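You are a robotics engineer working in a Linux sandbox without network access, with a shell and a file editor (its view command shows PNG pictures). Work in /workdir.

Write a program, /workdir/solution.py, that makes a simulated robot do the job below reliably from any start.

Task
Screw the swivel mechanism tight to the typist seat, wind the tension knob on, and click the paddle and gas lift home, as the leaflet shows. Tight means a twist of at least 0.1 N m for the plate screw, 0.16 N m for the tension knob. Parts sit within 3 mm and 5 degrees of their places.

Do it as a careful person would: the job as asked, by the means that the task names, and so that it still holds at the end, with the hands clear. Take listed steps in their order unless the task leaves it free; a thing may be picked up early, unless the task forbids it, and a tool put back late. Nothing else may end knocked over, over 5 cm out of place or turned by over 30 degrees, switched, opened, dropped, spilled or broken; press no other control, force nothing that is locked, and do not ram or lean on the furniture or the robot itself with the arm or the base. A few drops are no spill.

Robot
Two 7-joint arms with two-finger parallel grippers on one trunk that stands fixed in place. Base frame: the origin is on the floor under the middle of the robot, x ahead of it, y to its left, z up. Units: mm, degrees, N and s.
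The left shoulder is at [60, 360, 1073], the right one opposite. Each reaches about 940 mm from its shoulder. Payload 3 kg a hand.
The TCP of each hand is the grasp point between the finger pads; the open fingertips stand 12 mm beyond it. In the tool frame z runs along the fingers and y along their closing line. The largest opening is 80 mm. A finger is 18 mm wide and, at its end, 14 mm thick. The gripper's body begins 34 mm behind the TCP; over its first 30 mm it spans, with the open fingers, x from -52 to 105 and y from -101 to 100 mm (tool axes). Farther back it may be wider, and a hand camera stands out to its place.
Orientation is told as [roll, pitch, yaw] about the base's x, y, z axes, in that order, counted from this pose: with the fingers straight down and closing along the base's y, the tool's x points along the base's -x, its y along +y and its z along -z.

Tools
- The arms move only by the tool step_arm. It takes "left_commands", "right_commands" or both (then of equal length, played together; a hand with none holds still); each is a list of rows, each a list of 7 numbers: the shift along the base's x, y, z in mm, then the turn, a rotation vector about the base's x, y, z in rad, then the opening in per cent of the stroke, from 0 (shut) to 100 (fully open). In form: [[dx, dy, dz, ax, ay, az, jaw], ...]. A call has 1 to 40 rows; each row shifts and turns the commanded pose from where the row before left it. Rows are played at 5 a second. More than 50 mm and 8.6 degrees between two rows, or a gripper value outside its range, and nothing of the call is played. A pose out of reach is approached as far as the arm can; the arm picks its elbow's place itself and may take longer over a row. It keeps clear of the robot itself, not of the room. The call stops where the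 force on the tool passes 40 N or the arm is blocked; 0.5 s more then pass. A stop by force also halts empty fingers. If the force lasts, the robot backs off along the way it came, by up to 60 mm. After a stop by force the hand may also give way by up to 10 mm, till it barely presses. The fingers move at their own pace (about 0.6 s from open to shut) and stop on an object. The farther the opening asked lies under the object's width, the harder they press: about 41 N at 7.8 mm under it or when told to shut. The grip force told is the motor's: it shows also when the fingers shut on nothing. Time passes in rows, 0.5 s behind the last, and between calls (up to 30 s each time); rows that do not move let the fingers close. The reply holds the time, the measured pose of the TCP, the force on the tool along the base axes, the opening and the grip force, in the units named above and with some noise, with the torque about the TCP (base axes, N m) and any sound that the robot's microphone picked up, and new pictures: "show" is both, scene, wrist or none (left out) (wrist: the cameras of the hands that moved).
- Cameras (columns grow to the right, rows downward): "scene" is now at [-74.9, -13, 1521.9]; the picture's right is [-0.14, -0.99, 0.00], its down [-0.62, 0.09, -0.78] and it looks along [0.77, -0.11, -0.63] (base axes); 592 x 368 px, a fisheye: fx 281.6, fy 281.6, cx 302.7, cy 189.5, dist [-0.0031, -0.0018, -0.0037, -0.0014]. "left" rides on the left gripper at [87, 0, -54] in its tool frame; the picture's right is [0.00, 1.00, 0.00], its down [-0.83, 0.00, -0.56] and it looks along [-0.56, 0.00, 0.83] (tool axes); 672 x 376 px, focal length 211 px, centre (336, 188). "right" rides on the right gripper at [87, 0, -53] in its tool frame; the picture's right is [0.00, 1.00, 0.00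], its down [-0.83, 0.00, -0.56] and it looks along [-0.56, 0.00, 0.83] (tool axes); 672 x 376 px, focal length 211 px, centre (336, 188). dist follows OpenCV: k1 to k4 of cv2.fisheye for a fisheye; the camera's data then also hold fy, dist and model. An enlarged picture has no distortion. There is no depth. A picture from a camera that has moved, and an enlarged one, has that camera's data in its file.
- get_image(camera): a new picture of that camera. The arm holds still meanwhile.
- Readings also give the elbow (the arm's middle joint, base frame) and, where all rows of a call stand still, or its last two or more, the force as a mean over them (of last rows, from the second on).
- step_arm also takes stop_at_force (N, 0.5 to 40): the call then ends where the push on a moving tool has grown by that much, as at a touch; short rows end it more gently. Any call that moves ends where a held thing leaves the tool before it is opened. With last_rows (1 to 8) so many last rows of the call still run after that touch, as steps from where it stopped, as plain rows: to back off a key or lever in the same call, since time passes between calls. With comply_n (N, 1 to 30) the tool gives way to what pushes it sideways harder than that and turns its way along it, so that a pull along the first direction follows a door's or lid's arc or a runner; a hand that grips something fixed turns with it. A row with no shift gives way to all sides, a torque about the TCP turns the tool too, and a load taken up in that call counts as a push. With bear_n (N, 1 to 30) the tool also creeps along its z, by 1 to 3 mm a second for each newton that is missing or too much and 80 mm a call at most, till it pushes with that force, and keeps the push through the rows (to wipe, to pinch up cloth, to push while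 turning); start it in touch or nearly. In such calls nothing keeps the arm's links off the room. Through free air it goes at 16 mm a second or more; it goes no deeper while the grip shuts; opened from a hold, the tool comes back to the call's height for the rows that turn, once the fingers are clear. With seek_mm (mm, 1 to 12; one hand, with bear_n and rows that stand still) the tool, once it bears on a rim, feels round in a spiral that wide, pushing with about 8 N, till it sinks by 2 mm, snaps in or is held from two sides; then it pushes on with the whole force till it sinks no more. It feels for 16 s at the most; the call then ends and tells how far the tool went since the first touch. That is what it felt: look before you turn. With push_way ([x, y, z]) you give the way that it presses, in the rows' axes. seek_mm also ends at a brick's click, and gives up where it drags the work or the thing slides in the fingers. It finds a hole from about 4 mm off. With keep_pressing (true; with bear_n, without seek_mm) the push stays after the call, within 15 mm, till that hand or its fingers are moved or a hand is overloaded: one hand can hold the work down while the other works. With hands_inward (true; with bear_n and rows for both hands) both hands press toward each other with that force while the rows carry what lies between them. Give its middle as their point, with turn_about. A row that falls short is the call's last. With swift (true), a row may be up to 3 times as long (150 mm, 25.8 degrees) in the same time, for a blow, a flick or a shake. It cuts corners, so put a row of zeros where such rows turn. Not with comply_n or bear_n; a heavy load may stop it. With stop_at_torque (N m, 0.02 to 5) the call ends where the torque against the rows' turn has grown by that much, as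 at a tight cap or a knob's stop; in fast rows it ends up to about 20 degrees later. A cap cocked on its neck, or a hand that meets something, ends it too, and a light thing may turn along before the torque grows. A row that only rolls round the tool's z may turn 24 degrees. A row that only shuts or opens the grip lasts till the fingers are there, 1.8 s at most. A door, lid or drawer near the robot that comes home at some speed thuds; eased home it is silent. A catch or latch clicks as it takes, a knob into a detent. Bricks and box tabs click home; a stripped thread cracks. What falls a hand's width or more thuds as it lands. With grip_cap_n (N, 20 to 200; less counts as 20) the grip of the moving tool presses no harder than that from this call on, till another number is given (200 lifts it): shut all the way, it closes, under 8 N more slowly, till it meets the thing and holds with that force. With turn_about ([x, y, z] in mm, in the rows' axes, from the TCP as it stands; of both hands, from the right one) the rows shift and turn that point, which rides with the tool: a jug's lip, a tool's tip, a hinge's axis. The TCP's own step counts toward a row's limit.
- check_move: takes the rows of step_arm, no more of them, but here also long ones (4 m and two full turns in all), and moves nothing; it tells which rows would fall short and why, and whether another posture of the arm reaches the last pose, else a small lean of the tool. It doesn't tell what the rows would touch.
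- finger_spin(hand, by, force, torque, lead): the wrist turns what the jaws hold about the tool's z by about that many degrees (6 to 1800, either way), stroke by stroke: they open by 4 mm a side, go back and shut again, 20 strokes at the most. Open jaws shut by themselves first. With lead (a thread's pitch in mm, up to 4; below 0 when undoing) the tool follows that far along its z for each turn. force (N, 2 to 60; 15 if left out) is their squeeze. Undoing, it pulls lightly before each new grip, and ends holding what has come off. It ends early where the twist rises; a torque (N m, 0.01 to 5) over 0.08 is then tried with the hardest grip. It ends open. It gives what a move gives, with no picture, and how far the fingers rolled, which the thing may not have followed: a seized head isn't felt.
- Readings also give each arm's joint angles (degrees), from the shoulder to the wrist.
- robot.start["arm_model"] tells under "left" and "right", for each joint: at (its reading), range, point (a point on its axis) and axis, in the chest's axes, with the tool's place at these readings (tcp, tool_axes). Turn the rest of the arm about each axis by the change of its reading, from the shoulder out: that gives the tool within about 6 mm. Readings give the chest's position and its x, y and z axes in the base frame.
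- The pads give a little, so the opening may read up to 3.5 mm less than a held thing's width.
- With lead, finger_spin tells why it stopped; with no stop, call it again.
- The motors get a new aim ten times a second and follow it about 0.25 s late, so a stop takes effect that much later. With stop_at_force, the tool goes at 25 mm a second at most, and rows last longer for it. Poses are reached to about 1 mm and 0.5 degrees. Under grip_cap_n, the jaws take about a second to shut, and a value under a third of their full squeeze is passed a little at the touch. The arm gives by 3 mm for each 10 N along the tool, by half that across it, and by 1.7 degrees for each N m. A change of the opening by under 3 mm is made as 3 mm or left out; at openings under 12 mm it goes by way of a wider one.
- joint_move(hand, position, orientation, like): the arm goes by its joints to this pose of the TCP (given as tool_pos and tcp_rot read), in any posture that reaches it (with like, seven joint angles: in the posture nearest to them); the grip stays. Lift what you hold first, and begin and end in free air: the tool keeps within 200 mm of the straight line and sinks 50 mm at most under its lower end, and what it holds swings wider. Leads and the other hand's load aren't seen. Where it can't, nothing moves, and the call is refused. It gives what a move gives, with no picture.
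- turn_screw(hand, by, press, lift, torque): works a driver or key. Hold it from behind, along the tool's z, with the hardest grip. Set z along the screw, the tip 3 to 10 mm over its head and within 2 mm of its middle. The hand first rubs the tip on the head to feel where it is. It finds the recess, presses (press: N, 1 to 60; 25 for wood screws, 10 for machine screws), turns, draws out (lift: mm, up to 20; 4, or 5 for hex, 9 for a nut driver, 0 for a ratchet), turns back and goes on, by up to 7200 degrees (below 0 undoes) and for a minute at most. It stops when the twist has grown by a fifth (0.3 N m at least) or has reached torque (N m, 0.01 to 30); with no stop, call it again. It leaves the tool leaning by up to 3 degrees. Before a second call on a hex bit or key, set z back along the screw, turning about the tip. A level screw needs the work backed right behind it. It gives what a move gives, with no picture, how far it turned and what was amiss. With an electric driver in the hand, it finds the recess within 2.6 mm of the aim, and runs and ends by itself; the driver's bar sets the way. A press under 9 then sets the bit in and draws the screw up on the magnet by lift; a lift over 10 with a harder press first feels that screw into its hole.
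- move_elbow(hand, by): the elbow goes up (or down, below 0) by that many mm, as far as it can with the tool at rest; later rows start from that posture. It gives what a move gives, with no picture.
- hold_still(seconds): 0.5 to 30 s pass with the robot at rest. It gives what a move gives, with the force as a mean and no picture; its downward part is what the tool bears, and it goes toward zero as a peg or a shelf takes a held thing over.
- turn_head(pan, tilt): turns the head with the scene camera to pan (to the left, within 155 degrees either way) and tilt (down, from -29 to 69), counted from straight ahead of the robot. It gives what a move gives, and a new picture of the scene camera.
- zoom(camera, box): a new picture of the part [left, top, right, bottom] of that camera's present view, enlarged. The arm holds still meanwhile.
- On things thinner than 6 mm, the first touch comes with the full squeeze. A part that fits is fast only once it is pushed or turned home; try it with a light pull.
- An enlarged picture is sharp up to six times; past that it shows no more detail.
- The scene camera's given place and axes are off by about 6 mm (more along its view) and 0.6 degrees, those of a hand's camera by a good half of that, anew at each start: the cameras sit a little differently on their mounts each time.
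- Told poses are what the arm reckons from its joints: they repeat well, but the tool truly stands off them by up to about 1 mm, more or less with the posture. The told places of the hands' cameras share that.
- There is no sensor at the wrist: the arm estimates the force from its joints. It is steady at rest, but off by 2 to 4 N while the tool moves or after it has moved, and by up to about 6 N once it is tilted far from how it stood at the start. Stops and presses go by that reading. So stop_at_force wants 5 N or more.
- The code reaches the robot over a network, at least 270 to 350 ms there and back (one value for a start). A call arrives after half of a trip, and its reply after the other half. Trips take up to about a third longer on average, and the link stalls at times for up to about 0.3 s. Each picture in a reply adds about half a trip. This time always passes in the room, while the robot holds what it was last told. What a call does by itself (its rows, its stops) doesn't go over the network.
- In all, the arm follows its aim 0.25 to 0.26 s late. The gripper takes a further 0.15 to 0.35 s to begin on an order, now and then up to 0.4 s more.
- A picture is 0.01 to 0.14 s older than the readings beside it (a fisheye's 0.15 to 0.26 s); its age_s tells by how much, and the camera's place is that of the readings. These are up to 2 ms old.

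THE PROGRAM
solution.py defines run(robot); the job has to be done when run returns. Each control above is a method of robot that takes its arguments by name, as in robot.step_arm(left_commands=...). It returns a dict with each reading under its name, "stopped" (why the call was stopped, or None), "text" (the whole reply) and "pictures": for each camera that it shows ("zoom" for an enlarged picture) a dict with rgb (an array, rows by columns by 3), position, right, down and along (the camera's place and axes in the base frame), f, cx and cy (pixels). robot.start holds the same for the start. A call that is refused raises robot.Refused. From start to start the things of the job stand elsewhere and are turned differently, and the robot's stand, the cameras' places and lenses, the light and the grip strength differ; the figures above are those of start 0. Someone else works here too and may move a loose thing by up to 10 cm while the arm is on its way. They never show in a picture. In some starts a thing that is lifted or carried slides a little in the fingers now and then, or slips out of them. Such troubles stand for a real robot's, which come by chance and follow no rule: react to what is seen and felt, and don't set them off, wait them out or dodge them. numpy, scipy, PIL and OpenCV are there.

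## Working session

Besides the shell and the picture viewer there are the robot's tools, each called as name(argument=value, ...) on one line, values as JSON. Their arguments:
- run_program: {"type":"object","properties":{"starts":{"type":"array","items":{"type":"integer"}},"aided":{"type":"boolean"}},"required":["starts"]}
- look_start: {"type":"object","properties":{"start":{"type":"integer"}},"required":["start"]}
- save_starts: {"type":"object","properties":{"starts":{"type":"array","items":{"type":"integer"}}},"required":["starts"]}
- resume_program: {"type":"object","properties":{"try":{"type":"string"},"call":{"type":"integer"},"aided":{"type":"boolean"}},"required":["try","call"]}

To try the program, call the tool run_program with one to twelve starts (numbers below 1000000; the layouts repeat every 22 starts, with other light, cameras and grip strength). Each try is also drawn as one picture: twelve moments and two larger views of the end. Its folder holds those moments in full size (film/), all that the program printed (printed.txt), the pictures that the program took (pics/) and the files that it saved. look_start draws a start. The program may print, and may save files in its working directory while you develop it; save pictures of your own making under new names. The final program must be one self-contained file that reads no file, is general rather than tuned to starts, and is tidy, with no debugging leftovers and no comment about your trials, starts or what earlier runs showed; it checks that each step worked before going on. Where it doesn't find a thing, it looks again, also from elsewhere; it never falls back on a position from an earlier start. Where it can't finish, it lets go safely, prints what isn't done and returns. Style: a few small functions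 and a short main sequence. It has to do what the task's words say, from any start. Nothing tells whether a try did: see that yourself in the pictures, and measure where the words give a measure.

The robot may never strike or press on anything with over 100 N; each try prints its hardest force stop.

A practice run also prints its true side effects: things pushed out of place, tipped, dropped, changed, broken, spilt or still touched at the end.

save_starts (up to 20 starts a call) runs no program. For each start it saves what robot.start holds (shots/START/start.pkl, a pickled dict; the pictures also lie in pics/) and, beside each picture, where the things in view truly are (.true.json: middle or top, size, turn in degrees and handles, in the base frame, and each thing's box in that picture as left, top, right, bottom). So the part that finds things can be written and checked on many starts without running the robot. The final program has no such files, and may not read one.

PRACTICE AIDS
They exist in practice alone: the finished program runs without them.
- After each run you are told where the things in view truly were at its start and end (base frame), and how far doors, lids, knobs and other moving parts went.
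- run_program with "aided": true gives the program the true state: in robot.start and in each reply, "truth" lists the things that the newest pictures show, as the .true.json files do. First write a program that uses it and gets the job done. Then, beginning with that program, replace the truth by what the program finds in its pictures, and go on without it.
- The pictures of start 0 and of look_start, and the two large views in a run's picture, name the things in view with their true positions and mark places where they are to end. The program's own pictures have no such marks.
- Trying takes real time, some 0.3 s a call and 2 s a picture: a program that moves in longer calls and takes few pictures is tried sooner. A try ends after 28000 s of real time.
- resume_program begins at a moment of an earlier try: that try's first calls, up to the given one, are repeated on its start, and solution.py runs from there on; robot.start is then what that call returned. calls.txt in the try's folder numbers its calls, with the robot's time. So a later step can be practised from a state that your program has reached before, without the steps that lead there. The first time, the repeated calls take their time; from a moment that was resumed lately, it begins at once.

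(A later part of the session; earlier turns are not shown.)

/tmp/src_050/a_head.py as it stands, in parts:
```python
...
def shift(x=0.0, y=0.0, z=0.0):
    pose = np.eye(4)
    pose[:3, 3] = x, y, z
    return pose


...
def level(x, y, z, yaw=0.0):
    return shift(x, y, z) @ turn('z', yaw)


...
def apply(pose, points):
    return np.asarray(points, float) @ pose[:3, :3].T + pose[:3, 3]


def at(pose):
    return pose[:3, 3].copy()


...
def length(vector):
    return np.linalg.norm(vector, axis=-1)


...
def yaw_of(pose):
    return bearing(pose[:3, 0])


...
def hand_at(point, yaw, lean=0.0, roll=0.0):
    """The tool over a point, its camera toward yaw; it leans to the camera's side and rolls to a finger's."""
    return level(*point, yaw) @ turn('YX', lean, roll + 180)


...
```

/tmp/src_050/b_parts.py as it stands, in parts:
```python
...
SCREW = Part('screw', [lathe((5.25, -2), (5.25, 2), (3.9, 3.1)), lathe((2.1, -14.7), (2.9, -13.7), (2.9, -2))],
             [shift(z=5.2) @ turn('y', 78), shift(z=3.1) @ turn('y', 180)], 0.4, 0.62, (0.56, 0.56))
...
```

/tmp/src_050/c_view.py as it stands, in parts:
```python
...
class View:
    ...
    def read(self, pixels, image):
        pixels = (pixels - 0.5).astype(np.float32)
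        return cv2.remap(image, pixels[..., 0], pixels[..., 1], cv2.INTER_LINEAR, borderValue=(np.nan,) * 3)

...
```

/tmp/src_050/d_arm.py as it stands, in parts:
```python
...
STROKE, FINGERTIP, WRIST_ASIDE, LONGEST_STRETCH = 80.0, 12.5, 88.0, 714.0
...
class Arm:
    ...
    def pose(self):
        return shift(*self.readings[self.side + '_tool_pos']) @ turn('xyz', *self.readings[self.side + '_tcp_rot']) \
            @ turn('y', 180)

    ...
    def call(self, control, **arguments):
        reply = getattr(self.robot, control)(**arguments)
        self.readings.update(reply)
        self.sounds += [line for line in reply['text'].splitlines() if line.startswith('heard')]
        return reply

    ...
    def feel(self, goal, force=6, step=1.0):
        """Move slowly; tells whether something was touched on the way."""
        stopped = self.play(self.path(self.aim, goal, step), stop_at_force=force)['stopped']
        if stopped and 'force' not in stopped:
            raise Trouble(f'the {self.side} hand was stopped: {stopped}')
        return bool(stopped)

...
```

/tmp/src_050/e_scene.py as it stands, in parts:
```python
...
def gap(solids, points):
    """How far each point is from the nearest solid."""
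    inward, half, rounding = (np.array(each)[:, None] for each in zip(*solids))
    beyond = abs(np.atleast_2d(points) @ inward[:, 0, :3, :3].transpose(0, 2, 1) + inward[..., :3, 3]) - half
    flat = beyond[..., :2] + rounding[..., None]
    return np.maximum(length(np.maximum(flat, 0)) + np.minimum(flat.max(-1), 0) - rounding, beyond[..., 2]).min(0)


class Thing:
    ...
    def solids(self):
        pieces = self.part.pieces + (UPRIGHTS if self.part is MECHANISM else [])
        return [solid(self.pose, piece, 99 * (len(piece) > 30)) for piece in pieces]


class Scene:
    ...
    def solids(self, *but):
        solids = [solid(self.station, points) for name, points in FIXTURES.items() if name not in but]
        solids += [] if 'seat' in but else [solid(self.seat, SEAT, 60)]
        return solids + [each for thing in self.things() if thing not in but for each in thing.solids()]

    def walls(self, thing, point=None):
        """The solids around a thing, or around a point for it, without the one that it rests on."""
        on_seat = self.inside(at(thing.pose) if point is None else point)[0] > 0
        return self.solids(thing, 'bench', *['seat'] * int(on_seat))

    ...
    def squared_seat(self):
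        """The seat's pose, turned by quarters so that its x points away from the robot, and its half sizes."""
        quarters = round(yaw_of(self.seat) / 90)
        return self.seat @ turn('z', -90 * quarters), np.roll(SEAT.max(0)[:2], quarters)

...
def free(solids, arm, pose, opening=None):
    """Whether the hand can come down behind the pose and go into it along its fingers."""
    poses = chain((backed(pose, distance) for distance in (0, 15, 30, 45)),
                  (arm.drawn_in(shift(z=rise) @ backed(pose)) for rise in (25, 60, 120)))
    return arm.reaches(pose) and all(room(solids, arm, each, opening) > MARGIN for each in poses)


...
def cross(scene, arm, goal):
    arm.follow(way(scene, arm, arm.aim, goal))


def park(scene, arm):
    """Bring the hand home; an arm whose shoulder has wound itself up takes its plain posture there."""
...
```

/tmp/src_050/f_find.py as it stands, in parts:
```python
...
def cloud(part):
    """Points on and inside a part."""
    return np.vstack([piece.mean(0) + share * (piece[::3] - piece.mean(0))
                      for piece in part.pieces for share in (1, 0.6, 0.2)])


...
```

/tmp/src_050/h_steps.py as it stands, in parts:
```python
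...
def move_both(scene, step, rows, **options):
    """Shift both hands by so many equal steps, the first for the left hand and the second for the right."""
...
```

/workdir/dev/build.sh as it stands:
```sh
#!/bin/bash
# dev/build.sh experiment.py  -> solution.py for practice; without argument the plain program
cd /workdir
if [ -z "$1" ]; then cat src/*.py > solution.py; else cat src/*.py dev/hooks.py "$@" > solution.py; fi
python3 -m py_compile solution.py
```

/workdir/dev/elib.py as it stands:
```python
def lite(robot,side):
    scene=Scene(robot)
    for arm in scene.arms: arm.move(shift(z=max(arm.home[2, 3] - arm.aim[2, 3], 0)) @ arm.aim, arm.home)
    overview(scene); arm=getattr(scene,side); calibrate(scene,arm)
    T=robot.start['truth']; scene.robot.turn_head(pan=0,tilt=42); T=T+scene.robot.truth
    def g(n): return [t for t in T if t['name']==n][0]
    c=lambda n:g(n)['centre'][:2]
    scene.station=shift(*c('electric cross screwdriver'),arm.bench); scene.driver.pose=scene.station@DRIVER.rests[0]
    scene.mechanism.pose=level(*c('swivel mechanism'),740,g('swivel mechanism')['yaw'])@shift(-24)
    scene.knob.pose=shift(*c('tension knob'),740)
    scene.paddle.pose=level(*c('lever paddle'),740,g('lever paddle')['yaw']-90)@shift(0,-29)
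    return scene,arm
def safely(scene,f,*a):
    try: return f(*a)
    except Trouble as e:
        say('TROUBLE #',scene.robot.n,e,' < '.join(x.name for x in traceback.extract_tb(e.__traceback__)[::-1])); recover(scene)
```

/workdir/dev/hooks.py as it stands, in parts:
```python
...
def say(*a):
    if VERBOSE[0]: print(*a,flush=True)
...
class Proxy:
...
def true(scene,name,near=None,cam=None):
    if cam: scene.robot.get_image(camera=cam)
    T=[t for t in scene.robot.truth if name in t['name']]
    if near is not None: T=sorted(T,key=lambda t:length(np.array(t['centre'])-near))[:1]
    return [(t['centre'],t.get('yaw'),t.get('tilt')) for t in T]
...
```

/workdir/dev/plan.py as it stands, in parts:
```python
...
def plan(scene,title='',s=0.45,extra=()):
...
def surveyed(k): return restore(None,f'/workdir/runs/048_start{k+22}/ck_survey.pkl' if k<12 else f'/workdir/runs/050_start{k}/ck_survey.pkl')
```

run_program(starts=[14,16], aided=true)

```text
start 14: the program ran to its end; ended at 305 s after 110 calls; force stops 3, the hardest at 40 N; side effects: none; picture: runs/052_start14/film.png
truly, at the start (base frame, mm): typist seat middle [771.0, 41.0, 767.0], turned -85.0 degrees; swivel mechanism middle [704.0, 390.0, 770.0], turned -130.0 degrees; plate screw middle [604.0, -226.0, 744.0], turned -16.0 degrees; plate screw middle [688.0, -224.0, 744.0], turned 137.0 degrees; plate screw middle [557.0, -231.0, 744.0], turned 102.0 degrees; plate screw middle [689.0, -294.0, 744.0], turned -159.0 degrees; tension knob middle [935.0, 274.0, 754.0], turned -11.0 degrees; lever paddle middle [887.0, 412.0, 750.0], turned -120.0 degrees; short gas lift middle [573.0, -348.0, 765.0], turned -43.0 degrees; electric cross screwdriver middle [805.0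, -213.0, 899.0], turned -90.0 degrees; cross screwdriver middle [805.0, -298.0, 841.0], turned -90.0 degrees; way bar (green end pushed in: it drives in; red: o middle [800.0, -213.0, 848.0], slid to 5.0 (shut -5.0, open 5.0); electric cross screwdriver shaft middle [806.0, -213.0, 795.0], turned to -0.0 degrees (shut 0.0, open 360.0)
truly, at the end (base frame, mm): typist seat middle [597.0, 19.0, 767.0], turned -91.0 degrees; swivel mechanism middle [704.0, 390.0, 770.0], turned -130.0 degrees; plate screw middle [688.0, -224.0, 744.0], turned 137.0 degrees; tension knob middle [935.0, 274.0, 754.0], turned -11.0 degrees; lever paddle middle [887.0, 412.0, 750.0], turned -120.0 degrees; short gas lift middle [573.0, -348.0, 765.0], turned -43.0 degrees; electric cross screwdriver middle [805.0, -213.0, 899.0], turned -90.0 degrees; way bar (green end pushed in: it drives in; red: o middle [800.0, -213.0, 848.0], slid to 5.0 (shut -5.0, open 5.0); electric cross screwdriver shaft middle [806.0, -213.0, 795.0], turned to -0.0 degrees (shut 0.0, open 360.0); cross screwdriver middle [805.0, -298.0, 841.0], turned -90.0 degrees
truly, parts that move: way bar (green end pushed in: it drives in; red: o slides from -5 (shut) to 5 (open) mm: 5 at the start, 5 to 5 on the way, 5 at the end; electric cross screwdriver shaft turns from 0 (shut) to 360 (open) degrees: -0 at the start, -0 to -0 on the way, -0 at the end
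sured one
 SDRAG left 24 0 80 [60.  0.  0.] lean [ 0. -0.] hand [ 7.6 -2.9  0.2] F [-0.1 -2.4  0.9] [([707.0, 41.0, 767.0], -84.0, 0)] [([709.0, 40.0, 767.0], -84.0, 0)]
seat left [709.8  39.9 794.9] y-83.8 [([709.0, 40.0, 767.0], -84.0, 0)]
   feel sdrag # 48 True [-0.4 -0.1  6.1] [-2.1  0.1  1.8]
 SDRAG left 24 80 80 [ 0. 40.  0.] lean [-0. -0.] hand [ 2.2 27.1  0. ] F [ -2.7 -18.8  22.4] [([709.0, 40.0, 767.0], -84.0, 0)] [([709.0, 57.0, 767.0], -84.0, 0)]
seat left [709.5  56.5 794.9] y-84.2 [([709.0, 57.0, 767.0], -84.0, 0)]
   feel sdrag # 61 True [ 1.3 -0.4  6.1] [ 0.9 -1.1  0.1]
 SDRAG left 24 100 0 [-70. -30.   0.] lean [-0. -0.] hand [-59.4 -27.2  -0.1] F [16.9  4.8 22.8] [([709.0, 57.0, 767.0], -84.0, 0)] [([654.0, 19.0, 767.0], -90.0, 0)]
seat left [654.6  18.1 794.9] y-90.1 [([654.0, 19.0, 767.0], -90.0, 0)]
   feel sdrag # 74 True [-0.7  0.3  6. ] [-0.4 -3.9  1.3]
   #75 step_arm > stopped in row 7 (left hand): the force on the tool passed its limit at 40 N (the readings are from after the stop); the commanded pose is now the measured one
 SDRAG left 22 40 80 [70.  0.  0.] lean [ 0. -0.] hand [ 4.3 -2.3  0. ] F [ 0.4 -3.2  1.4] [([654.0, 19.0, 767.0], -90.0, 0)] [([655.0, 19.0, 767.0], -90.0, 0)]
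seat left [655.4  17.9 794.9] y-90.1 [([655.0, 19.0, 767.0], -90.0, 0)]
   feel two # 84 True [-0.6  0.8  7.5] [-1.  -2.8  0.7]
   feel two # 86 True [-0.  -0.5  7.4] [ 0.6 -0.3  1.9]
 TWO 15 [-80.   0.   0.] (array([-6.1, -0.6, 13.7]), array([-4. , -2. , 15.2])) (array([ 8. , -1.9, 15.8]), array([ 8.8, -1.9, 13.8])) [([655.0, 19.0, 767.0], -90.0, 0)] [([596.0, 19.0, 767.0], -91.0, 0)]
seat left [596.9  17.8 794.9] y-90.7 [([596.0, 19.0, 767.0], -91.0, 0)]
   feel two # 98 True [ 0.3 -0.3  7.6] [-0.4 -2.8  0. ]
   feel two # 100 True [ 1.  -0.3  7.4] [1.1 0.4 3.3]
   #103 step_arm > stopped in row 3 (right hand): the force on the tool passed its limit at 40 N (the readings are from after the stop); the commanded pose is now the measured one
  both stopped in row 3 (right hand): the force on the tool passed its limit at 40 N (the readings are from after the stop); the commanded pose is now the measured one [580.  146.4 808.6] [-1.9 -2.8  4.1] [ 578.1 -106.9  808.5] [-0.6  0.6  4. ]
 TWO 18 [20. 30.  0.] (array([-5.5, -0.8, 18.3]), array([-3.6, -1.7, 17.6])) (array([-1.9, -2.8,  4.1]), array([-0.6,  0.6,  4. ])) [([596.0, 19.0, 767.0], -91.0, 0)] [([597.0, 19.0, 767.0], -91.0, 0)]
seat left [597.8  18.2 794.9] y-90.7 [([597.0, 19.0, 767.0], -91.0, 0)]

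start 16: the program ran to its end; ended at 287 s after 106 calls; force stops 5, the hardest at 40 N; side effects: none; picture: runs/052_start16/film.png
truly, at the start (base frame, mm): typist seat middle [761.0, 104.0, 767.0], turned -98.0 degrees; swivel mechanism middle [654.0, 452.0, 770.0], turned -121.0 degrees; plate screw middle [712.0, -247.0, 744.0], turned -139.0 degrees; plate screw middle [676.0, -238.0, 744.0], turned -130.0 degrees; plate screw middle [707.0, -194.0, 744.0], turned -65.0 degrees; plate screw middle [556.0, -179.0, 744.0], turned -133.0 degrees; tension knob middle [920.0, 391.0, 754.0], turned -5.0 degrees; lever paddle middle [863.0, 502.0, 750.0], turned 45.0 degrees; short gas lift middle [612.0, -313.0, 765.0], turned -13.0 degrees; electric cross screwdriver middle [805.0, -162.0, 899.0], turned -90.0 degrees; cross screwdriver middle [805.0, -247.0, 841.0], turned -90.0 degrees; way bar (green end pushed in: it drives in; red: o middle [800.0, -162.0, 848.0], slid to 5.0 (shut -5.0, open 5.0)
truly, at the end (base frame, mm): typist seat middle [650.0, 76.0, 767.0], turned -101.0 degrees; swivel mechanism middle [654.0, 452.0, 770.0], turned -121.0 degrees; plate screw middle [712.0, -247.0, 744.0], turned -139.0 degrees; plate screw middle [676.0, -238.0, 744.0], turned -130.0 degrees; plate screw middle [707.0, -194.0, 744.0], turned -65.0 degrees; tension knob middle [920.0, 391.0, 754.0], turned -5.0 degrees; lever paddle middle [863.0, 502.0, 750.0], turned 45.0 degrees; short gas lift middle [612.0, -313.0, 765.0], turned -13.0 degrees; electric cross screwdriver middle [805.0, -162.0, 899.0], turned -90.0 degrees; way bar (green end pushed in: it drives in; red: o middle [800.0, -162.0, 848.0], slid to 5.0 (shut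 -5.0, open 5.0); electric cross screwdriver shaft middle [806.0, -162.0, 795.0], turned to -0.0 degrees (shut 0.0, open 360.0); cross screwdriver middle [805.0, -247.0, 841.0], turned -90.0 degrees
truly, parts that move: way bar (green end pushed in: it drives in; red: o slides from -5 (shut) to 5 (open) mm: 5 at the start, 5 to 5 on the way, 5 at the end; electric cross screwdriver shaft turns from 0 (shut) to 360 (open) degrees: -0 at the start, -0 to -0 on the way, -0 at the end
 [760.5 103.8 794.6] y-98.1 [([761.0, 104.0, 767.0], -98.0, 0)]
   feel sdrag # 46 True [0.9 0.1 6. ] [ 1.4 -1.6 -0.2]
   #47 step_arm > stopped in row 8 (left hand): the force on the tool passed its limit at 40 N (the readings are from after the stop); the commanded pose is now the measured one
 SDRAG left 24 80 80 [ 0. 40.  0.] lean [0. 0.] hand [ 2.5  2.1 -0.1] F [-0.7 -1.8  1.4] [([761.0, 104.0, 767.0], -98.0, 0)] [([761.0, 104.0, 767.0], -98.0, 0)]
seat left [759.9 104.2 794.6] y-98.1 [([761.0, 104.0, 767.0], -98.0, 0)]
   feel sdrag # 57 True [0.2 0.1 5.7] [ 0.4 -1.3  0.6]
 SDRAG left 24 100 0 [-70. -30.   0.] lean [-0. -0.] hand [-58.9 -26.3   0.5] F [18.3  6.5 23.9] [([761.0, 104.0, 767.0], -98.0, 0)] [([713.0, 74.0, 767.0], -101.0, 0)]
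seat left [712.4  74.7 794.6] y-101.0 [([713.0, 74.0, 767.0], -101.0, 0)]
   feel sdrag # 70 True [-0.1  0.3  7.7] [-1.  -2.6  2.3]
   #71 step_arm > stopped in row 6 (left hand): the force on the tool passed its limit at 40 N (the readings are from after the stop); the commanded pose is now the measured one
 SDRAG left 22 40 80 [70.  0.  0.] lean [-4. -9.] hand [ 2.2 -0.6 -0.2] F [-0.2 -1.   3.5] [([713.0, 74.0, 767.0], -101.0, 0)] [([713.0, 74.0, 767.0], -101.0, 0)]
seat left [712.5  74.7 794.6] y-101.1 [([713.0, 74.0, 767.0], -101.0, 0)]
   feel two # 80 True [-1.4 -0.2  7.5] [-0.2 -1.3  1.8]
   feel two # 82 True [-0.1  0.1  8.2] [ 1.1 -0.3 -1. ]
 TWO 15 [-80.   0.   0.] (array([-7.8,  0.8, 17. ]), array([-4.8, -3.1, 14.9])) (array([ 9.2, -0.1, 15.3]), array([12.2,  0.2, 13.4])) [([713.0, 74.0, 767.0], -101.0, 0)] [([649.0, 75.0, 767.0], -101.0, 0)]
seat left [648.6  74.8 794.6] y-101.0 [([649.0, 75.0, 767.0], -101.0, 0)]
   feel two # 94 True [-0.2  0.8  7.6] [-0.1 -1.4  0.7]
   feel two # 96 True [-0.1 -0.2  8.3] [ 0.5 -0.1  1.1]
   #99 step_arm > stopped in row 3 (right hand): the force on the tool passed its limit at 40 N (the readings are from after the stop); the commanded pose is now the measured one
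  both stopped in row 3 (right hand): the force on the tool passed its limit at 40 N (the readings are from after the stop); the commanded pose is now the measured one [654.5 205.1 808.6] [-2.8 -0.2  2.2] [607.9 -44.6 808.8] [2.2 0.4 1.7]
 TWO 18 [20. 30.  0.] (array([-4. ,  1.6, 17.3]), array([-5.8, -3.3, 18.8])) (array([-2.8, -0.2,  2.2]), array([2.2, 0.4, 1.7])) [([649.0, 75.0, 767.0], -101.0, 0)] [([650.0, 76.0, 767.0], -101.0, 0)]
seat left [649.6  75.6 794.6] y-101.1 [([650.0, 76.0, 767.0], -101.0, 0)]
```

```bash
cd /workdir && grep -h "SDRAG left 24 80 80 \[-100" runs/052*/printed.txt | cut -c1-220; cat > dev/e24.py <<'EOF'
def two(scene,pull,force,slow,fast):
    pull=np.array(pull,float); seat,half=scene.squared_seat()
    for arm in scene.arms: park(scene,arm)
    for arm in scene.arms:
        arm.opening=0
        hand=seat@hand_at((-40,arm.sign*125,0),180,0)@shift(z=-FINGERTIP)
        hand=seat@hand_at((-40,arm.sign*125,0),90*arm.sign,10)@shift(z=-FINGERTIP)
        if not free(scene.solids('seat'),arm,hand): say('not free',arm.side); hand=seat@hand_at((-60,arm.sign*125,0),180,0)@shift(z=-FINGERTIP)
        cross(scene,arm,shift(z=9)@hand); arm.feel(shift(z=-6)@hand)
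    was=true(scene,'seat',cam='right'); press=dict(bear_n=force,push_way=[0,0,-1]); way=pull/length(pull)
    F=lambda:np.r_[scene.left.force,scene.right.force].round().tolist()
    move_both(scene,np.zeros((2,3)),5,**press); f0=F()
    steps=np.r_[np.full(int(14/slow),slow),np.full(int(length(pull)/fast),fast)][:40]
    commands={}
    for arm in scene.arms: commands.update(arm.commands(shift(*way*s)@arm.aim for s in np.cumsum(steps)))
    st=scene.left.call('step_arm',**commands,**press)['stopped']; f1=F()
    for arm in scene.arms: arm.aim=arm.pose
    move_both(scene,[np.array([0,0,3.])]*2,8); move_both(scene,[np.array([0,0,15.])]*2,4)
    now=true(scene,'seat',cam='right')
    say(' TWO',force,slow,fast,way*steps.sum(),st and st[:30],f0,f1,'moved',np.subtract(now[0][0],was[0][0])[:2],now[0][1]-was[0][1])
    scene.seat=level(*now[0][0][:2],scene.seat[2,3],now[0][1])
def main(robot):
    scene,arm=lite(robot,'left'); scene.right.bench=arm.bench
    for a in (((-90,0,0),14,1,4),((40,0,0),14,1,2),((0,40,0),14,1,2),((0,-40,0),14,1,3),((30,30,0),12,1,2),((-40,-30,0),12,2,4),((30,0,0),17,.7,2),((0,30,0),17,.7,3)):
        safely(scene,two,scene,*a)
def run(robot):
    try: main(Proxy(robot))
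    except Enough: say('limit')
EOF
dev/build.sh dev/elib.py dev/e24.py
```

```text
 SDRAG left 24 80 80 [-100.    0.    0.] lean [-0.  0.] hand [-89.7   0.   -0.1] F [17.7 -1.4 21.8] [([771.0, 41.0, 767.0], -85.0, 0)] [([707.0, 41.0, 767.0], -84.0, 0)]
 SDRAG left 24 80 80 [-100.    0.    0.] lean [-0.  0.] hand [ 0.7 -1.3  0. ] F [-0.7 -0.8  2.5] [([761.0, 104.0, 767.0], -98.0, 0)] [([761.0, 104.0, 767.0], -98.0, 0)]
```

run_program(starts=[14,16], aided=true)

```text
start 14: the program ran to its end; ended at 410 s after 115 calls; force stops 3, the hardest at 40 N; side effects: none; picture: runs/053_start14/film.png
truly, at the start (base frame, mm): typist seat middle [771.0, 41.0, 767.0], turned -85.0 degrees; swivel mechanism middle [704.0, 390.0, 770.0], turned -130.0 degrees; plate screw middle [604.0, -226.0, 744.0], turned -16.0 degrees; plate screw middle [688.0, -224.0, 744.0], turned 137.0 degrees; plate screw middle [557.0, -231.0, 744.0], turned 102.0 degrees; plate screw middle [689.0, -294.0, 744.0], turned -159.0 degrees; tension knob middle [935.0, 274.0, 754.0], turned -11.0 degrees; lever paddle middle [887.0, 412.0, 750.0], turned -120.0 degrees; short gas lift middle [573.0, -348.0, 765.0], turned -43.0 degrees; electric cross screwdriver middle [805.0, -213.0, 899.0], turned -90.0 degrees; cross screwdriver middle [805.0, -298.0, 841.0], turned -90.0 degrees; way bar (green end pushed in: it drives in; red: o middle [800.0, -213.0, 848.0], slid to 5.0 (shut -5.0, open 5.0); electric cross screwdriver shaft middle [806.0, -213.0, 795.0], turned to -0.0 degrees (shut 0.0, open 360.0)
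truly, at the end (base frame, mm): typist seat middle [701.0, 40.0, 767.0], turned -84.0 degrees; swivel mechanism middle [704.0, 390.0, 770.0], turned -130.0 degrees; plate screw middle [604.0, -226.0, 744.0], turned -16.0 degrees; plate screw middle [688.0, -224.0, 744.0], turned 137.0 degrees; plate screw middle [557.0, -231.0, 744.0], turned 102.0 degrees; plate screw middle [689.0, -294.0, 744.0], turned -159.0 degrees; tension knob middle [935.0, 274.0, 754.0], turned -11.0 degrees; lever paddle middle [887.0, 412.0, 750.0], turned -120.0 degrees; short gas lift middle [573.0, -348.0, 765.0], turned -43.0 degrees; way bar (green end pushed in: it drives in; red: o middle [800.0, -213.0, 848.0], slid to 5.0 (shut -5.0, open 5.0); electric cross screwdriver middle [805.0, -213.0, 899.0], turned -90.0 degrees; electric cross screwdriver shaft middle [806.0, -213.0, 795.0], turned to -0.0 degrees (shut 0.0, open 360.0); cross screwdriver middle [805.0, -298.0, 841.0], turned -90.0 degrees; leaflet middle [1092.0, 29.0, 873.0], turned -95.0 degrees; fibre washer middle [701.0, 590.0, 757.0], turned -90.0 degrees
truly, parts that move: way bar (green end pushed in: it drives in; red: o slides from -5 (shut) to 5 (open) mm: 5 at the start, 5 to 5 on the way, 5 at the end; electric cross screwdriver shaft turns from 0 (shut) to 360 (open) degrees: -0 at the start, -0 to -0 on the way, -0 at the end
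 two # 23 True [0.3 0.1 7.9] [ 0.1 -1.9  1.4]
not free right
   feel two # 25 True [-0.3 -0.7  6.2] [ 1.8 -0.2  1.6]
 TWO 14 1 4 [-102.    0.    0.] None [-2.0, -3.0, 13.0, -3.0, -2.0, 14.0] [10.0, -2.0, 16.0, 10.0, -1.0, 13.0] moved [-72.   2.] 1.0
   feel two # 35 True [-1.   0.6  7.9] [ 1.6 -0.7  0.1]
   feel two # 37 True [-0.8 -0.1  7.9] [ 0.8 -0.7  1.5]
   #40 step_arm > stopped in row 6 (left hand): the force on the tool passed its limit at 40 N (the readings are from after the stop); the commanded pose is now the measured one
 TWO 14 1 2 [54.  0.  0.] stopped in row 6 (left hand):  [-3.0, -2.0, 13.0, -4.0, -3.0, 15.0] [-0.0, -1.0, 4.0, -3.0, -2.0, 5.0] moved [1. 0.] 0.0
   feel two # 47 True [0.1 0.8 7.9] [ 0.  -2.9 -0.9]
   feel two # 49 True [0.4 0.9 7.8] [0.4 0.3 1.7]
   #52 step_arm > stopped in row 18 (right hand): the force on the tool passed its limit at 40 N (the readings are from after the stop); the commanded pose is now the measured one
 TWO 14 1 2 [ 0. 54.  0.] stopped in row 18 (right hand) [-5.0, -1.0, 14.0, -6.0, -2.0, 15.0] [-1.0, -2.0, 4.0, 1.0, 1.0, 1.0] moved [1. 5.] 0.0
   feel two # 59 True [-0.1 -0.3  8. ] [ 0.7 -2.1 -0.3]
   feel two # 61 True [-1.1  1.1  7.9] [ 0.1 -1.   1. ]
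 TWO 14 1 3 [  0. -53.   0.] None [-4.0, -3.0, 13.0, -5.0, -3.0, 14.0] [-5.0, 6.0, 14.0, 0.0, 9.0, 13.0] moved [  1. -36.] 1.0
   feel two # 71 True [ 0.7 -0.2  7.7] [ 0.6 -0.2 -0.4]
   feel two # 73 True [-1.  -1.   7.8] [ 1.5 -1.1  2.6]
 TWO 12 1 2 [39.6 39.6  0. ] None [-5.0, 1.0, 12.0, -1.0, -2.0, 11.0] [-5.0, -12.0, 14.0, -1.0, -8.0, 10.0] moved [5. 7.] -1.0
   feel two # 83 True [0.5 0.2 7.7] [ 1.6 -1.5 -1.5]
   feel two # 85 True [0.2 0.1 7.7] [0.8 0.4 0.8]
 TWO 12 2 4 [-49.6 -37.2   0. ] None [-5.0, -2.0, 12.0, -3.0, -1.0, 12.0] [-0.0, 6.0, 11.0, 4.0, 11.0, 12.0] moved [ -8. -10.] 0.0
   feel two # 95 True [-0.6 -0.2  7.6] [-0.2 -3.3  1.3]
   feel two # 97 True [0.3 0.4 7.8] [ 1.  -0.4  1.8]
   #100 step_arm > stopped in row 24 (left hand): the force on the tool passed its limit at 40 N (the readings are from after the stop); the commanded pose is now the measured one
 TWO 17 0.7 2 [44.  0.  0.] stopped in row 24 (left hand): [-5.0, -3.0, 16.0, -4.0, -2.0, 16.0] [-2.0, -3.0, 6.0, -1.0, 0.0, 5.0] moved [2. 0.] 0.0
   feel two # 107 True [ 0.6 -1.9  7.9] [-0.1 -2.3  0. ]
   feel two # 109 True [0.4 0.9 7.6] [2.7 0.7 1. ]
 TWO 17 0.7 3 [ 0. 44.  0.] None [-4.0, -2.0, 16.0, -3.0, -0.0, 16.0] [-1.0, -16.0, 18.0, 1.0, -12.0, 16.0] moved [ 0. 31.] 0.0

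start 16: the program ran to its end; ended at 395 s after 115 calls; force stops 5, the hardest at 40 N; side effects: none; picture: runs/053_start16/film.png
truly, at the start (base frame, mm): typist seat middle [761.0, 104.0, 767.0], turned -98.0 degrees; swivel mechanism middle [654.0, 452.0, 770.0], turned -121.0 degrees; plate screw middle [712.0, -247.0, 744.0], turned -139.0 degrees; plate screw middle [676.0, -238.0, 744.0], turned -130.0 degrees; plate screw middle [707.0, -194.0, 744.0], turned -65.0 degrees; plate screw middle [556.0, -179.0, 744.0], turned -133.0 degrees; tension knob middle [920.0, 391.0, 754.0], turned -5.0 degrees; lever paddle middle [863.0, 502.0, 750.0], turned 45.0 degrees; short gas lift middle [612.0, -313.0, 765.0], turned -13.0 degrees; electric cross screwdriver middle [805.0, -162.0, 899.0], turned -90.0 degrees; cross screwdriver middle [805.0, -247.0, 841.0], turned -90.0 degrees; way bar (green end pushed in: it drives in; red: o middle [800.0, -162.0, 848.0], slid to 5.0 (shut -5.0, open 5.0)
truly, at the end (base frame, mm): typist seat middle [670.0, 97.0, 767.0], turned -98.0 degrees; swivel mechanism middle [654.0, 452.0, 770.0], turned -121.0 degrees; plate screw middle [712.0, -247.0, 744.0], turned -139.0 degrees; plate screw middle [676.0, -238.0, 744.0], turned -130.0 degrees; plate screw middle [707.0, -194.0, 744.0], turned -65.0 degrees; plate screw middle [556.0, -179.0, 744.0], turned -133.0 degrees; tension knob middle [920.0, 391.0, 754.0], turned -5.0 degrees; lever paddle middle [863.0, 502.0, 750.0], turned 45.0 degrees; short gas lift middle [612.0, -313.0, 765.0], turned -13.0 degrees; way bar (green end pushed in: it drives in; red: o middle [800.0, -162.0, 848.0], slid to 5.0 (shut -5.0, open 5.0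); electric cross screwdriver middle [805.0, -162.0, 899.0], turned -90.0 degrees; electric cross screwdriver shaft middle [806.0, -162.0, 795.0], turned to -0.0 degrees (shut 0.0, open 360.0); cross screwdriver middle [805.0, -247.0, 841.0], turned -90.0 degrees; fibre washer middle [701.0, 640.0, 757.0], turned -90.0 degrees; leaflet middle [1075.0, 135.0, 873.0], turned -88.0 degrees; spindle bush middle [591.0, 655.0, 757.0], turned -90.0 degrees
truly, parts that move: way bar (green end pushed in: it drives in; red: o slides from -5 (shut) to 5 (open) mm: 5 at the start, 5 to 5 on the way, 5 at the end; electric cross screwdriver shaft turns from 0 (shut) to 360 (open) degrees: -0 at the start, -0 to -0 on the way, -0 at the end
ce on the tool passed its limit at 40 N (the readings are from after the stop); the commanded pose is now the measured one
 TWO 14 1 2 [54.  0.  0.] stopped in row 7 (right hand): [-6.0, -1.0, 14.0, -3.0, -2.0, 13.0] [-2.0, -3.0, 5.0, 1.0, 0.0, 0.0] moved [0. 0.] 0.0
   feel two # 47 True [0.2 0.8 7.6] [-0.9 -0.4  0.9]
   feel two # 49 True [ 0.3 -0.1  8.2] [ 1.4  1.  -1.4]
   #52 step_arm > stopped in row 32 (right hand): the force on the tool passed its limit at 40 N (the readings are from after the stop); the commanded pose is now the measured one
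 TWO 14 1 2 [ 0. 54.  0.] stopped in row 32 (right hand) [-6.0, -1.0, 14.0, -4.0, -2.0, 13.0] [2.0, -2.0, 2.0, 2.0, -1.0, 2.0] moved [ 2. 19.] 0.0
   feel two # 59 True [0.3 0.8 7.6] [-0.6 -0.9  1.8]
   feel two # 61 True [-0.1  0.   8.3] [ 0.9  0.  -0.4]
 TWO 14 1 3 [  0. -53.   0.] None [-4.0, -0.0, 13.0, -4.0, -3.0, 14.0] [-3.0, 7.0, 12.0, 1.0, 11.0, 13.0] moved [  2. -31.] 0.0
   feel two # 71 True [ 0.2 -0.7  7.7] [-1.3 -1.7  0.4]
   feel two # 73 True [0.4 0.1 8.2] [ 1.7  0.1 -0.3]
   #76 step_arm > stopped in row 8 (right hand): the force on the tool passed its limit at 40 N (the readings are from after the stop); the commanded pose is now the measured one
 TWO 12 1 2 [39.6 39.6  0. ] stopped in row 8 (right hand): [-6.0, -0.0, 10.0, -4.0, -3.0, 13.0] [-0.0, -1.0, 4.0, -0.0, -1.0, 1.0] moved [0. 0.] 0.0
   feel two # 83 True [-0.1 -0.1  7.6] [ 0.3 -0.5  2.3]
   feel two # 85 True [ 0.5 -0.7  8.3] [ 0.8 -0.6  0.2]
 TWO 12 2 4 [-49.6 -37.2   0. ] None [-6.0, 0.0, 13.0, -3.0, -3.0, 11.0] [5.0, 7.0, 11.0, 4.0, 8.0, 12.0] moved [-20. -18.] 1.0
   feel two # 95 True [0.1 0.5 7.5] [-1.7 -2.   0.2]
   feel two # 97 True [-0.3  0.4  8. ] [0.6 0.  0.1]
   #100 step_arm > stopped in row 11 (right hand): the force on the tool passed its limit at 40 N (the readings are from after the stop); the commanded pose is now the measured one
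 TWO 17 0.7 2 [44.  0.  0.] stopped in row 11 (right hand) [-6.0, 1.0, 16.0, -6.0, -3.0, 17.0] [-1.0, -1.0, 2.0, -2.0, -2.0, 4.0] moved [1. 0.] 0.0
   feel two # 107 True [-0.2  0.4  7.7] [-1.1 -1.   0.2]
   feel two # 109 True [ 0.4 -0.4  8.3] [ 1.5 -0.5 -0.3]
   #112 step_arm > stopped in row 28 (right hand): the force on the tool passed its limit at 40 N (the readings are from after the stop); the commanded pose is now the measured one
 TWO 17 0.7 3 [ 0. 44.  0.] stopped in row 28 (right hand) [-8.0, -2.0, 18.0, -4.0, -4.0, 16.0] [-2.0, -0.0, 2.0, -0.0, -1.0, 0.0] moved [ 1. 22.] 0.0
```

```bash
cd /workdir; grep -hE "TWO|not free|TROUBLE" runs/053_start*/printed.txt | cut -c1-220
```

```text
not free right
 TWO 14 1 4 [-102.    0.    0.] None [-2.0, -3.0, 13.0, -3.0, -2.0, 14.0] [10.0, -2.0, 16.0, 10.0, -1.0, 13.0] moved [-72.   2.] 1.0
 TWO 14 1 2 [54.  0.  0.] stopped in row 6 (left hand):  [-3.0, -2.0, 13.0, -4.0, -3.0, 15.0] [-0.0, -1.0, 4.0, -3.0, -2.0, 5.0] moved [1. 0.] 0.0
 TWO 14 1 2 [ 0. 54.  0.] stopped in row 18 (right hand) [-5.0, -1.0, 14.0, -6.0, -2.0, 15.0] [-1.0, -2.0, 4.0, 1.0, 1.0, 1.0] moved [1. 5.] 0.0
 TWO 14 1 3 [  0. -53.   0.] None [-4.0, -3.0, 13.0, -5.0, -3.0, 14.0] [-5.0, 6.0, 14.0, 0.0, 9.0, 13.0] moved [  1. -36.] 1.0
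 TWO 12 1 2 [39.6 39.6  0. ] None [-5.0, 1.0, 12.0, -1.0, -2.0, 11.0] [-5.0, -12.0, 14.0, -1.0, -8.0, 10.0] moved [5. 7.] -1.0
 TWO 12 2 4 [-49.6 -37.2   0. ] None [-5.0, -2.0, 12.0, -3.0, -1.0, 12.0] [-0.0, 6.0, 11.0, 4.0, 11.0, 12.0] moved [ -8. -10.] 0.0
 TWO 17 0.7 2 [44.  0.  0.] stopped in row 24 (left hand): [-5.0, -3.0, 16.0, -4.0, -2.0, 16.0] [-2.0, -3.0, 6.0, -1.0, 0.0, 5.0] moved [2. 0.] 0.0
 TWO 17 0.7 3 [ 0. 44.  0.] None [-4.0, -2.0, 16.0, -3.0, -0.0, 16.0] [-1.0, -16.0, 18.0, 1.0, -12.0, 16.0] moved [ 0. 31.] 0.0
 TWO 14 1 4 [-102.    0.    0.] None [-6.0, -1.0, 13.0, -5.0, -3.0, 14.0] [11.0, 2.0, 13.0, 10.0, -2.0, 14.0] moved [-77.   1.] -1.0
 TWO 14 1 2 [54.  0.  0.] stopped in row 7 (right hand): [-6.0, -1.0, 14.0, -3.0, -2.0, 13.0] [-2.0, -3.0, 5.0, 1.0, 0.0, 0.0] moved [0. 0.] 0.0
 TWO 14 1 2 [ 0. 54.  0.] stopped in row 32 (right hand) [-6.0, -1.0, 14.0, -4.0, -2.0, 13.0] [2.0, -2.0, 2.0, 2.0, -1.0, 2.0] moved [ 2. 19.] 0.0
 TWO 14 1 3 [  0. -53.   0.] None [-4.0, -0.0, 13.0, -4.0, -3.0, 14.0] [-3.0, 7.0, 12.0, 1.0, 11.0, 13.0] moved [  2. -31.] 0.0
 TWO 12 1 2 [39.6 39.6  0. ] stopped in row 8 (right hand): [-6.0, -0.0, 10.0, -4.0, -3.0, 13.0] [-0.0, -1.0, 4.0, -0.0, -1.0, 1.0] moved [0. 0.] 0.0
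 TWO 12 2 4 [-49.6 -37.2   0. ] None [-6.0, 0.0, 13.0, -3.0, -3.0, 11.0] [5.0, 7.0, 11.0, 4.0, 8.0, 12.0] moved [-20. -18.] 1.0
 TWO 17 0.7 2 [44.  0.  0.] stopped in row 11 (right hand) [-6.0, 1.0, 16.0, -6.0, -3.0, 17.0] [-1.0, -1.0, 2.0, -2.0, -2.0, 4.0] moved [1. 0.] 0.0
 TWO 17 0.7 3 [ 0. 44.  0.] stopped in row 28 (right hand) [-8.0, -2.0, 18.0, -4.0, -4.0, 16.0] [-2.0, -0.0, 2.0, -0.0, -1.0, 0.0] moved [ 1. 22.] 0.0
```

```bash
cd /workdir && cat > dev/y4.py <<'EOF'
exec(open('/workdir/dev/plan.py').read())
R={}
for k in range(22):
    s=surveyed(k); o=at(s.station)
    R.setdefault('seat',[]).append([*(at(s.seat)-o)[:2],yaw_of(s.seat)])
    R.setdefault('mech',[]).append((apply(s.mechanism.pose,[24,0,0])-o)[:2])
    R.setdefault('knob',[]).append((at(s.knob.pose)-o)[:2])
    R.setdefault('paddle',[]).append((apply(s.paddle.pose,[0,29,0])-o)[:2])
    R.setdefault('lift',[]).append((apply(s.lift.pose,[0,0,-18.5])-o)[:2])
    for t in s.screws:
        if t.pose is not None:
            R.setdefault('screw',[]).append((apply(t.pose,[0,0,-5.7])-o)[:2])
            R.setdefault('screwgap',[]).append([gap(s.walls(t),cloud(SCREW)@t.pose[:3,:3].T+at(t.pose)).min()])
    R.setdefault('gaps',[]).append([gap(s.walls(t),apply(t.pose,cloud(t.part))).min() for t in (s.mechanism,s.knob,s.paddle,s.lift)])
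for n,v in R.items(): v=np.array(v); print(n,np.percentile(v,[0,10,50,90,100],axis=0).round().T.tolist())
print(np.array(R['lift']).round().tolist())
EOF
python3 dev/y4.py
```

```text
seat [[-97.0, -92.0, -60.0, -35.0, -29.0], [227.0, 238.0, 273.0, 291.0, 306.0], [-98.0, -92.0, -89.0, -6.0, 179.0]]
mech [[-187.0, -180.0, -132.0, -102.0, -87.0], [559.0, 564.0, 604.0, 621.0, 637.0]]
knob [[-216.0, -4.0, 50.0, 127.0, 140.0], [467.0, 477.0, 527.0, 672.0, 715.0]]
paddle [[-36.0, 47.0, 90.0, 117.0, 129.0], [523.0, 535.0, 620.0, 660.0, 664.0]]
lift [[-264.0, -257.0, -152.0, -79.0, -68.0], [-160.0, -151.0, -121.0, -22.0, -1.0]]
screw [[-284.0, -268.0, -234.0, -79.0, -61.0], [-163.0, -139.0, -17.0, 189.0, 338.0]]
screwgap [[2.0, 13.0, 25.0, 43.0, 60.0]]
gaps [[19.0, 29.0, 43.0, 64.0, 67.0], [23.0, 30.0, 46.0, 67.0, 84.0], [27.0, 34.0, 57.0, 97.0, 104.0], [-3.0, -1.0, 8.0, 27.0, 30.0]]
[[-68.0, -20.0], [-264.0, -70.0], [-159.0, -160.0], [-86.0, -46.0], [-199.0, -146.0], [-258.0, -141.0], [-132.0, -89.0], [-263.0, -121.0], [-220.0, -149.0], [-118.0, -142.0], [-238.0, -148.0], [-116.0, -121.0], [-145.0, -10.0], [-252.0, -82.0], [-231.0, -136.0], [-172.0, -129.0], [-192.0, -151.0], [-132.0, -152.0], [-71.0, -1.0], [-78.0, -48.0], [-120.0, -75.0], [-115.0, -42.0]]
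```

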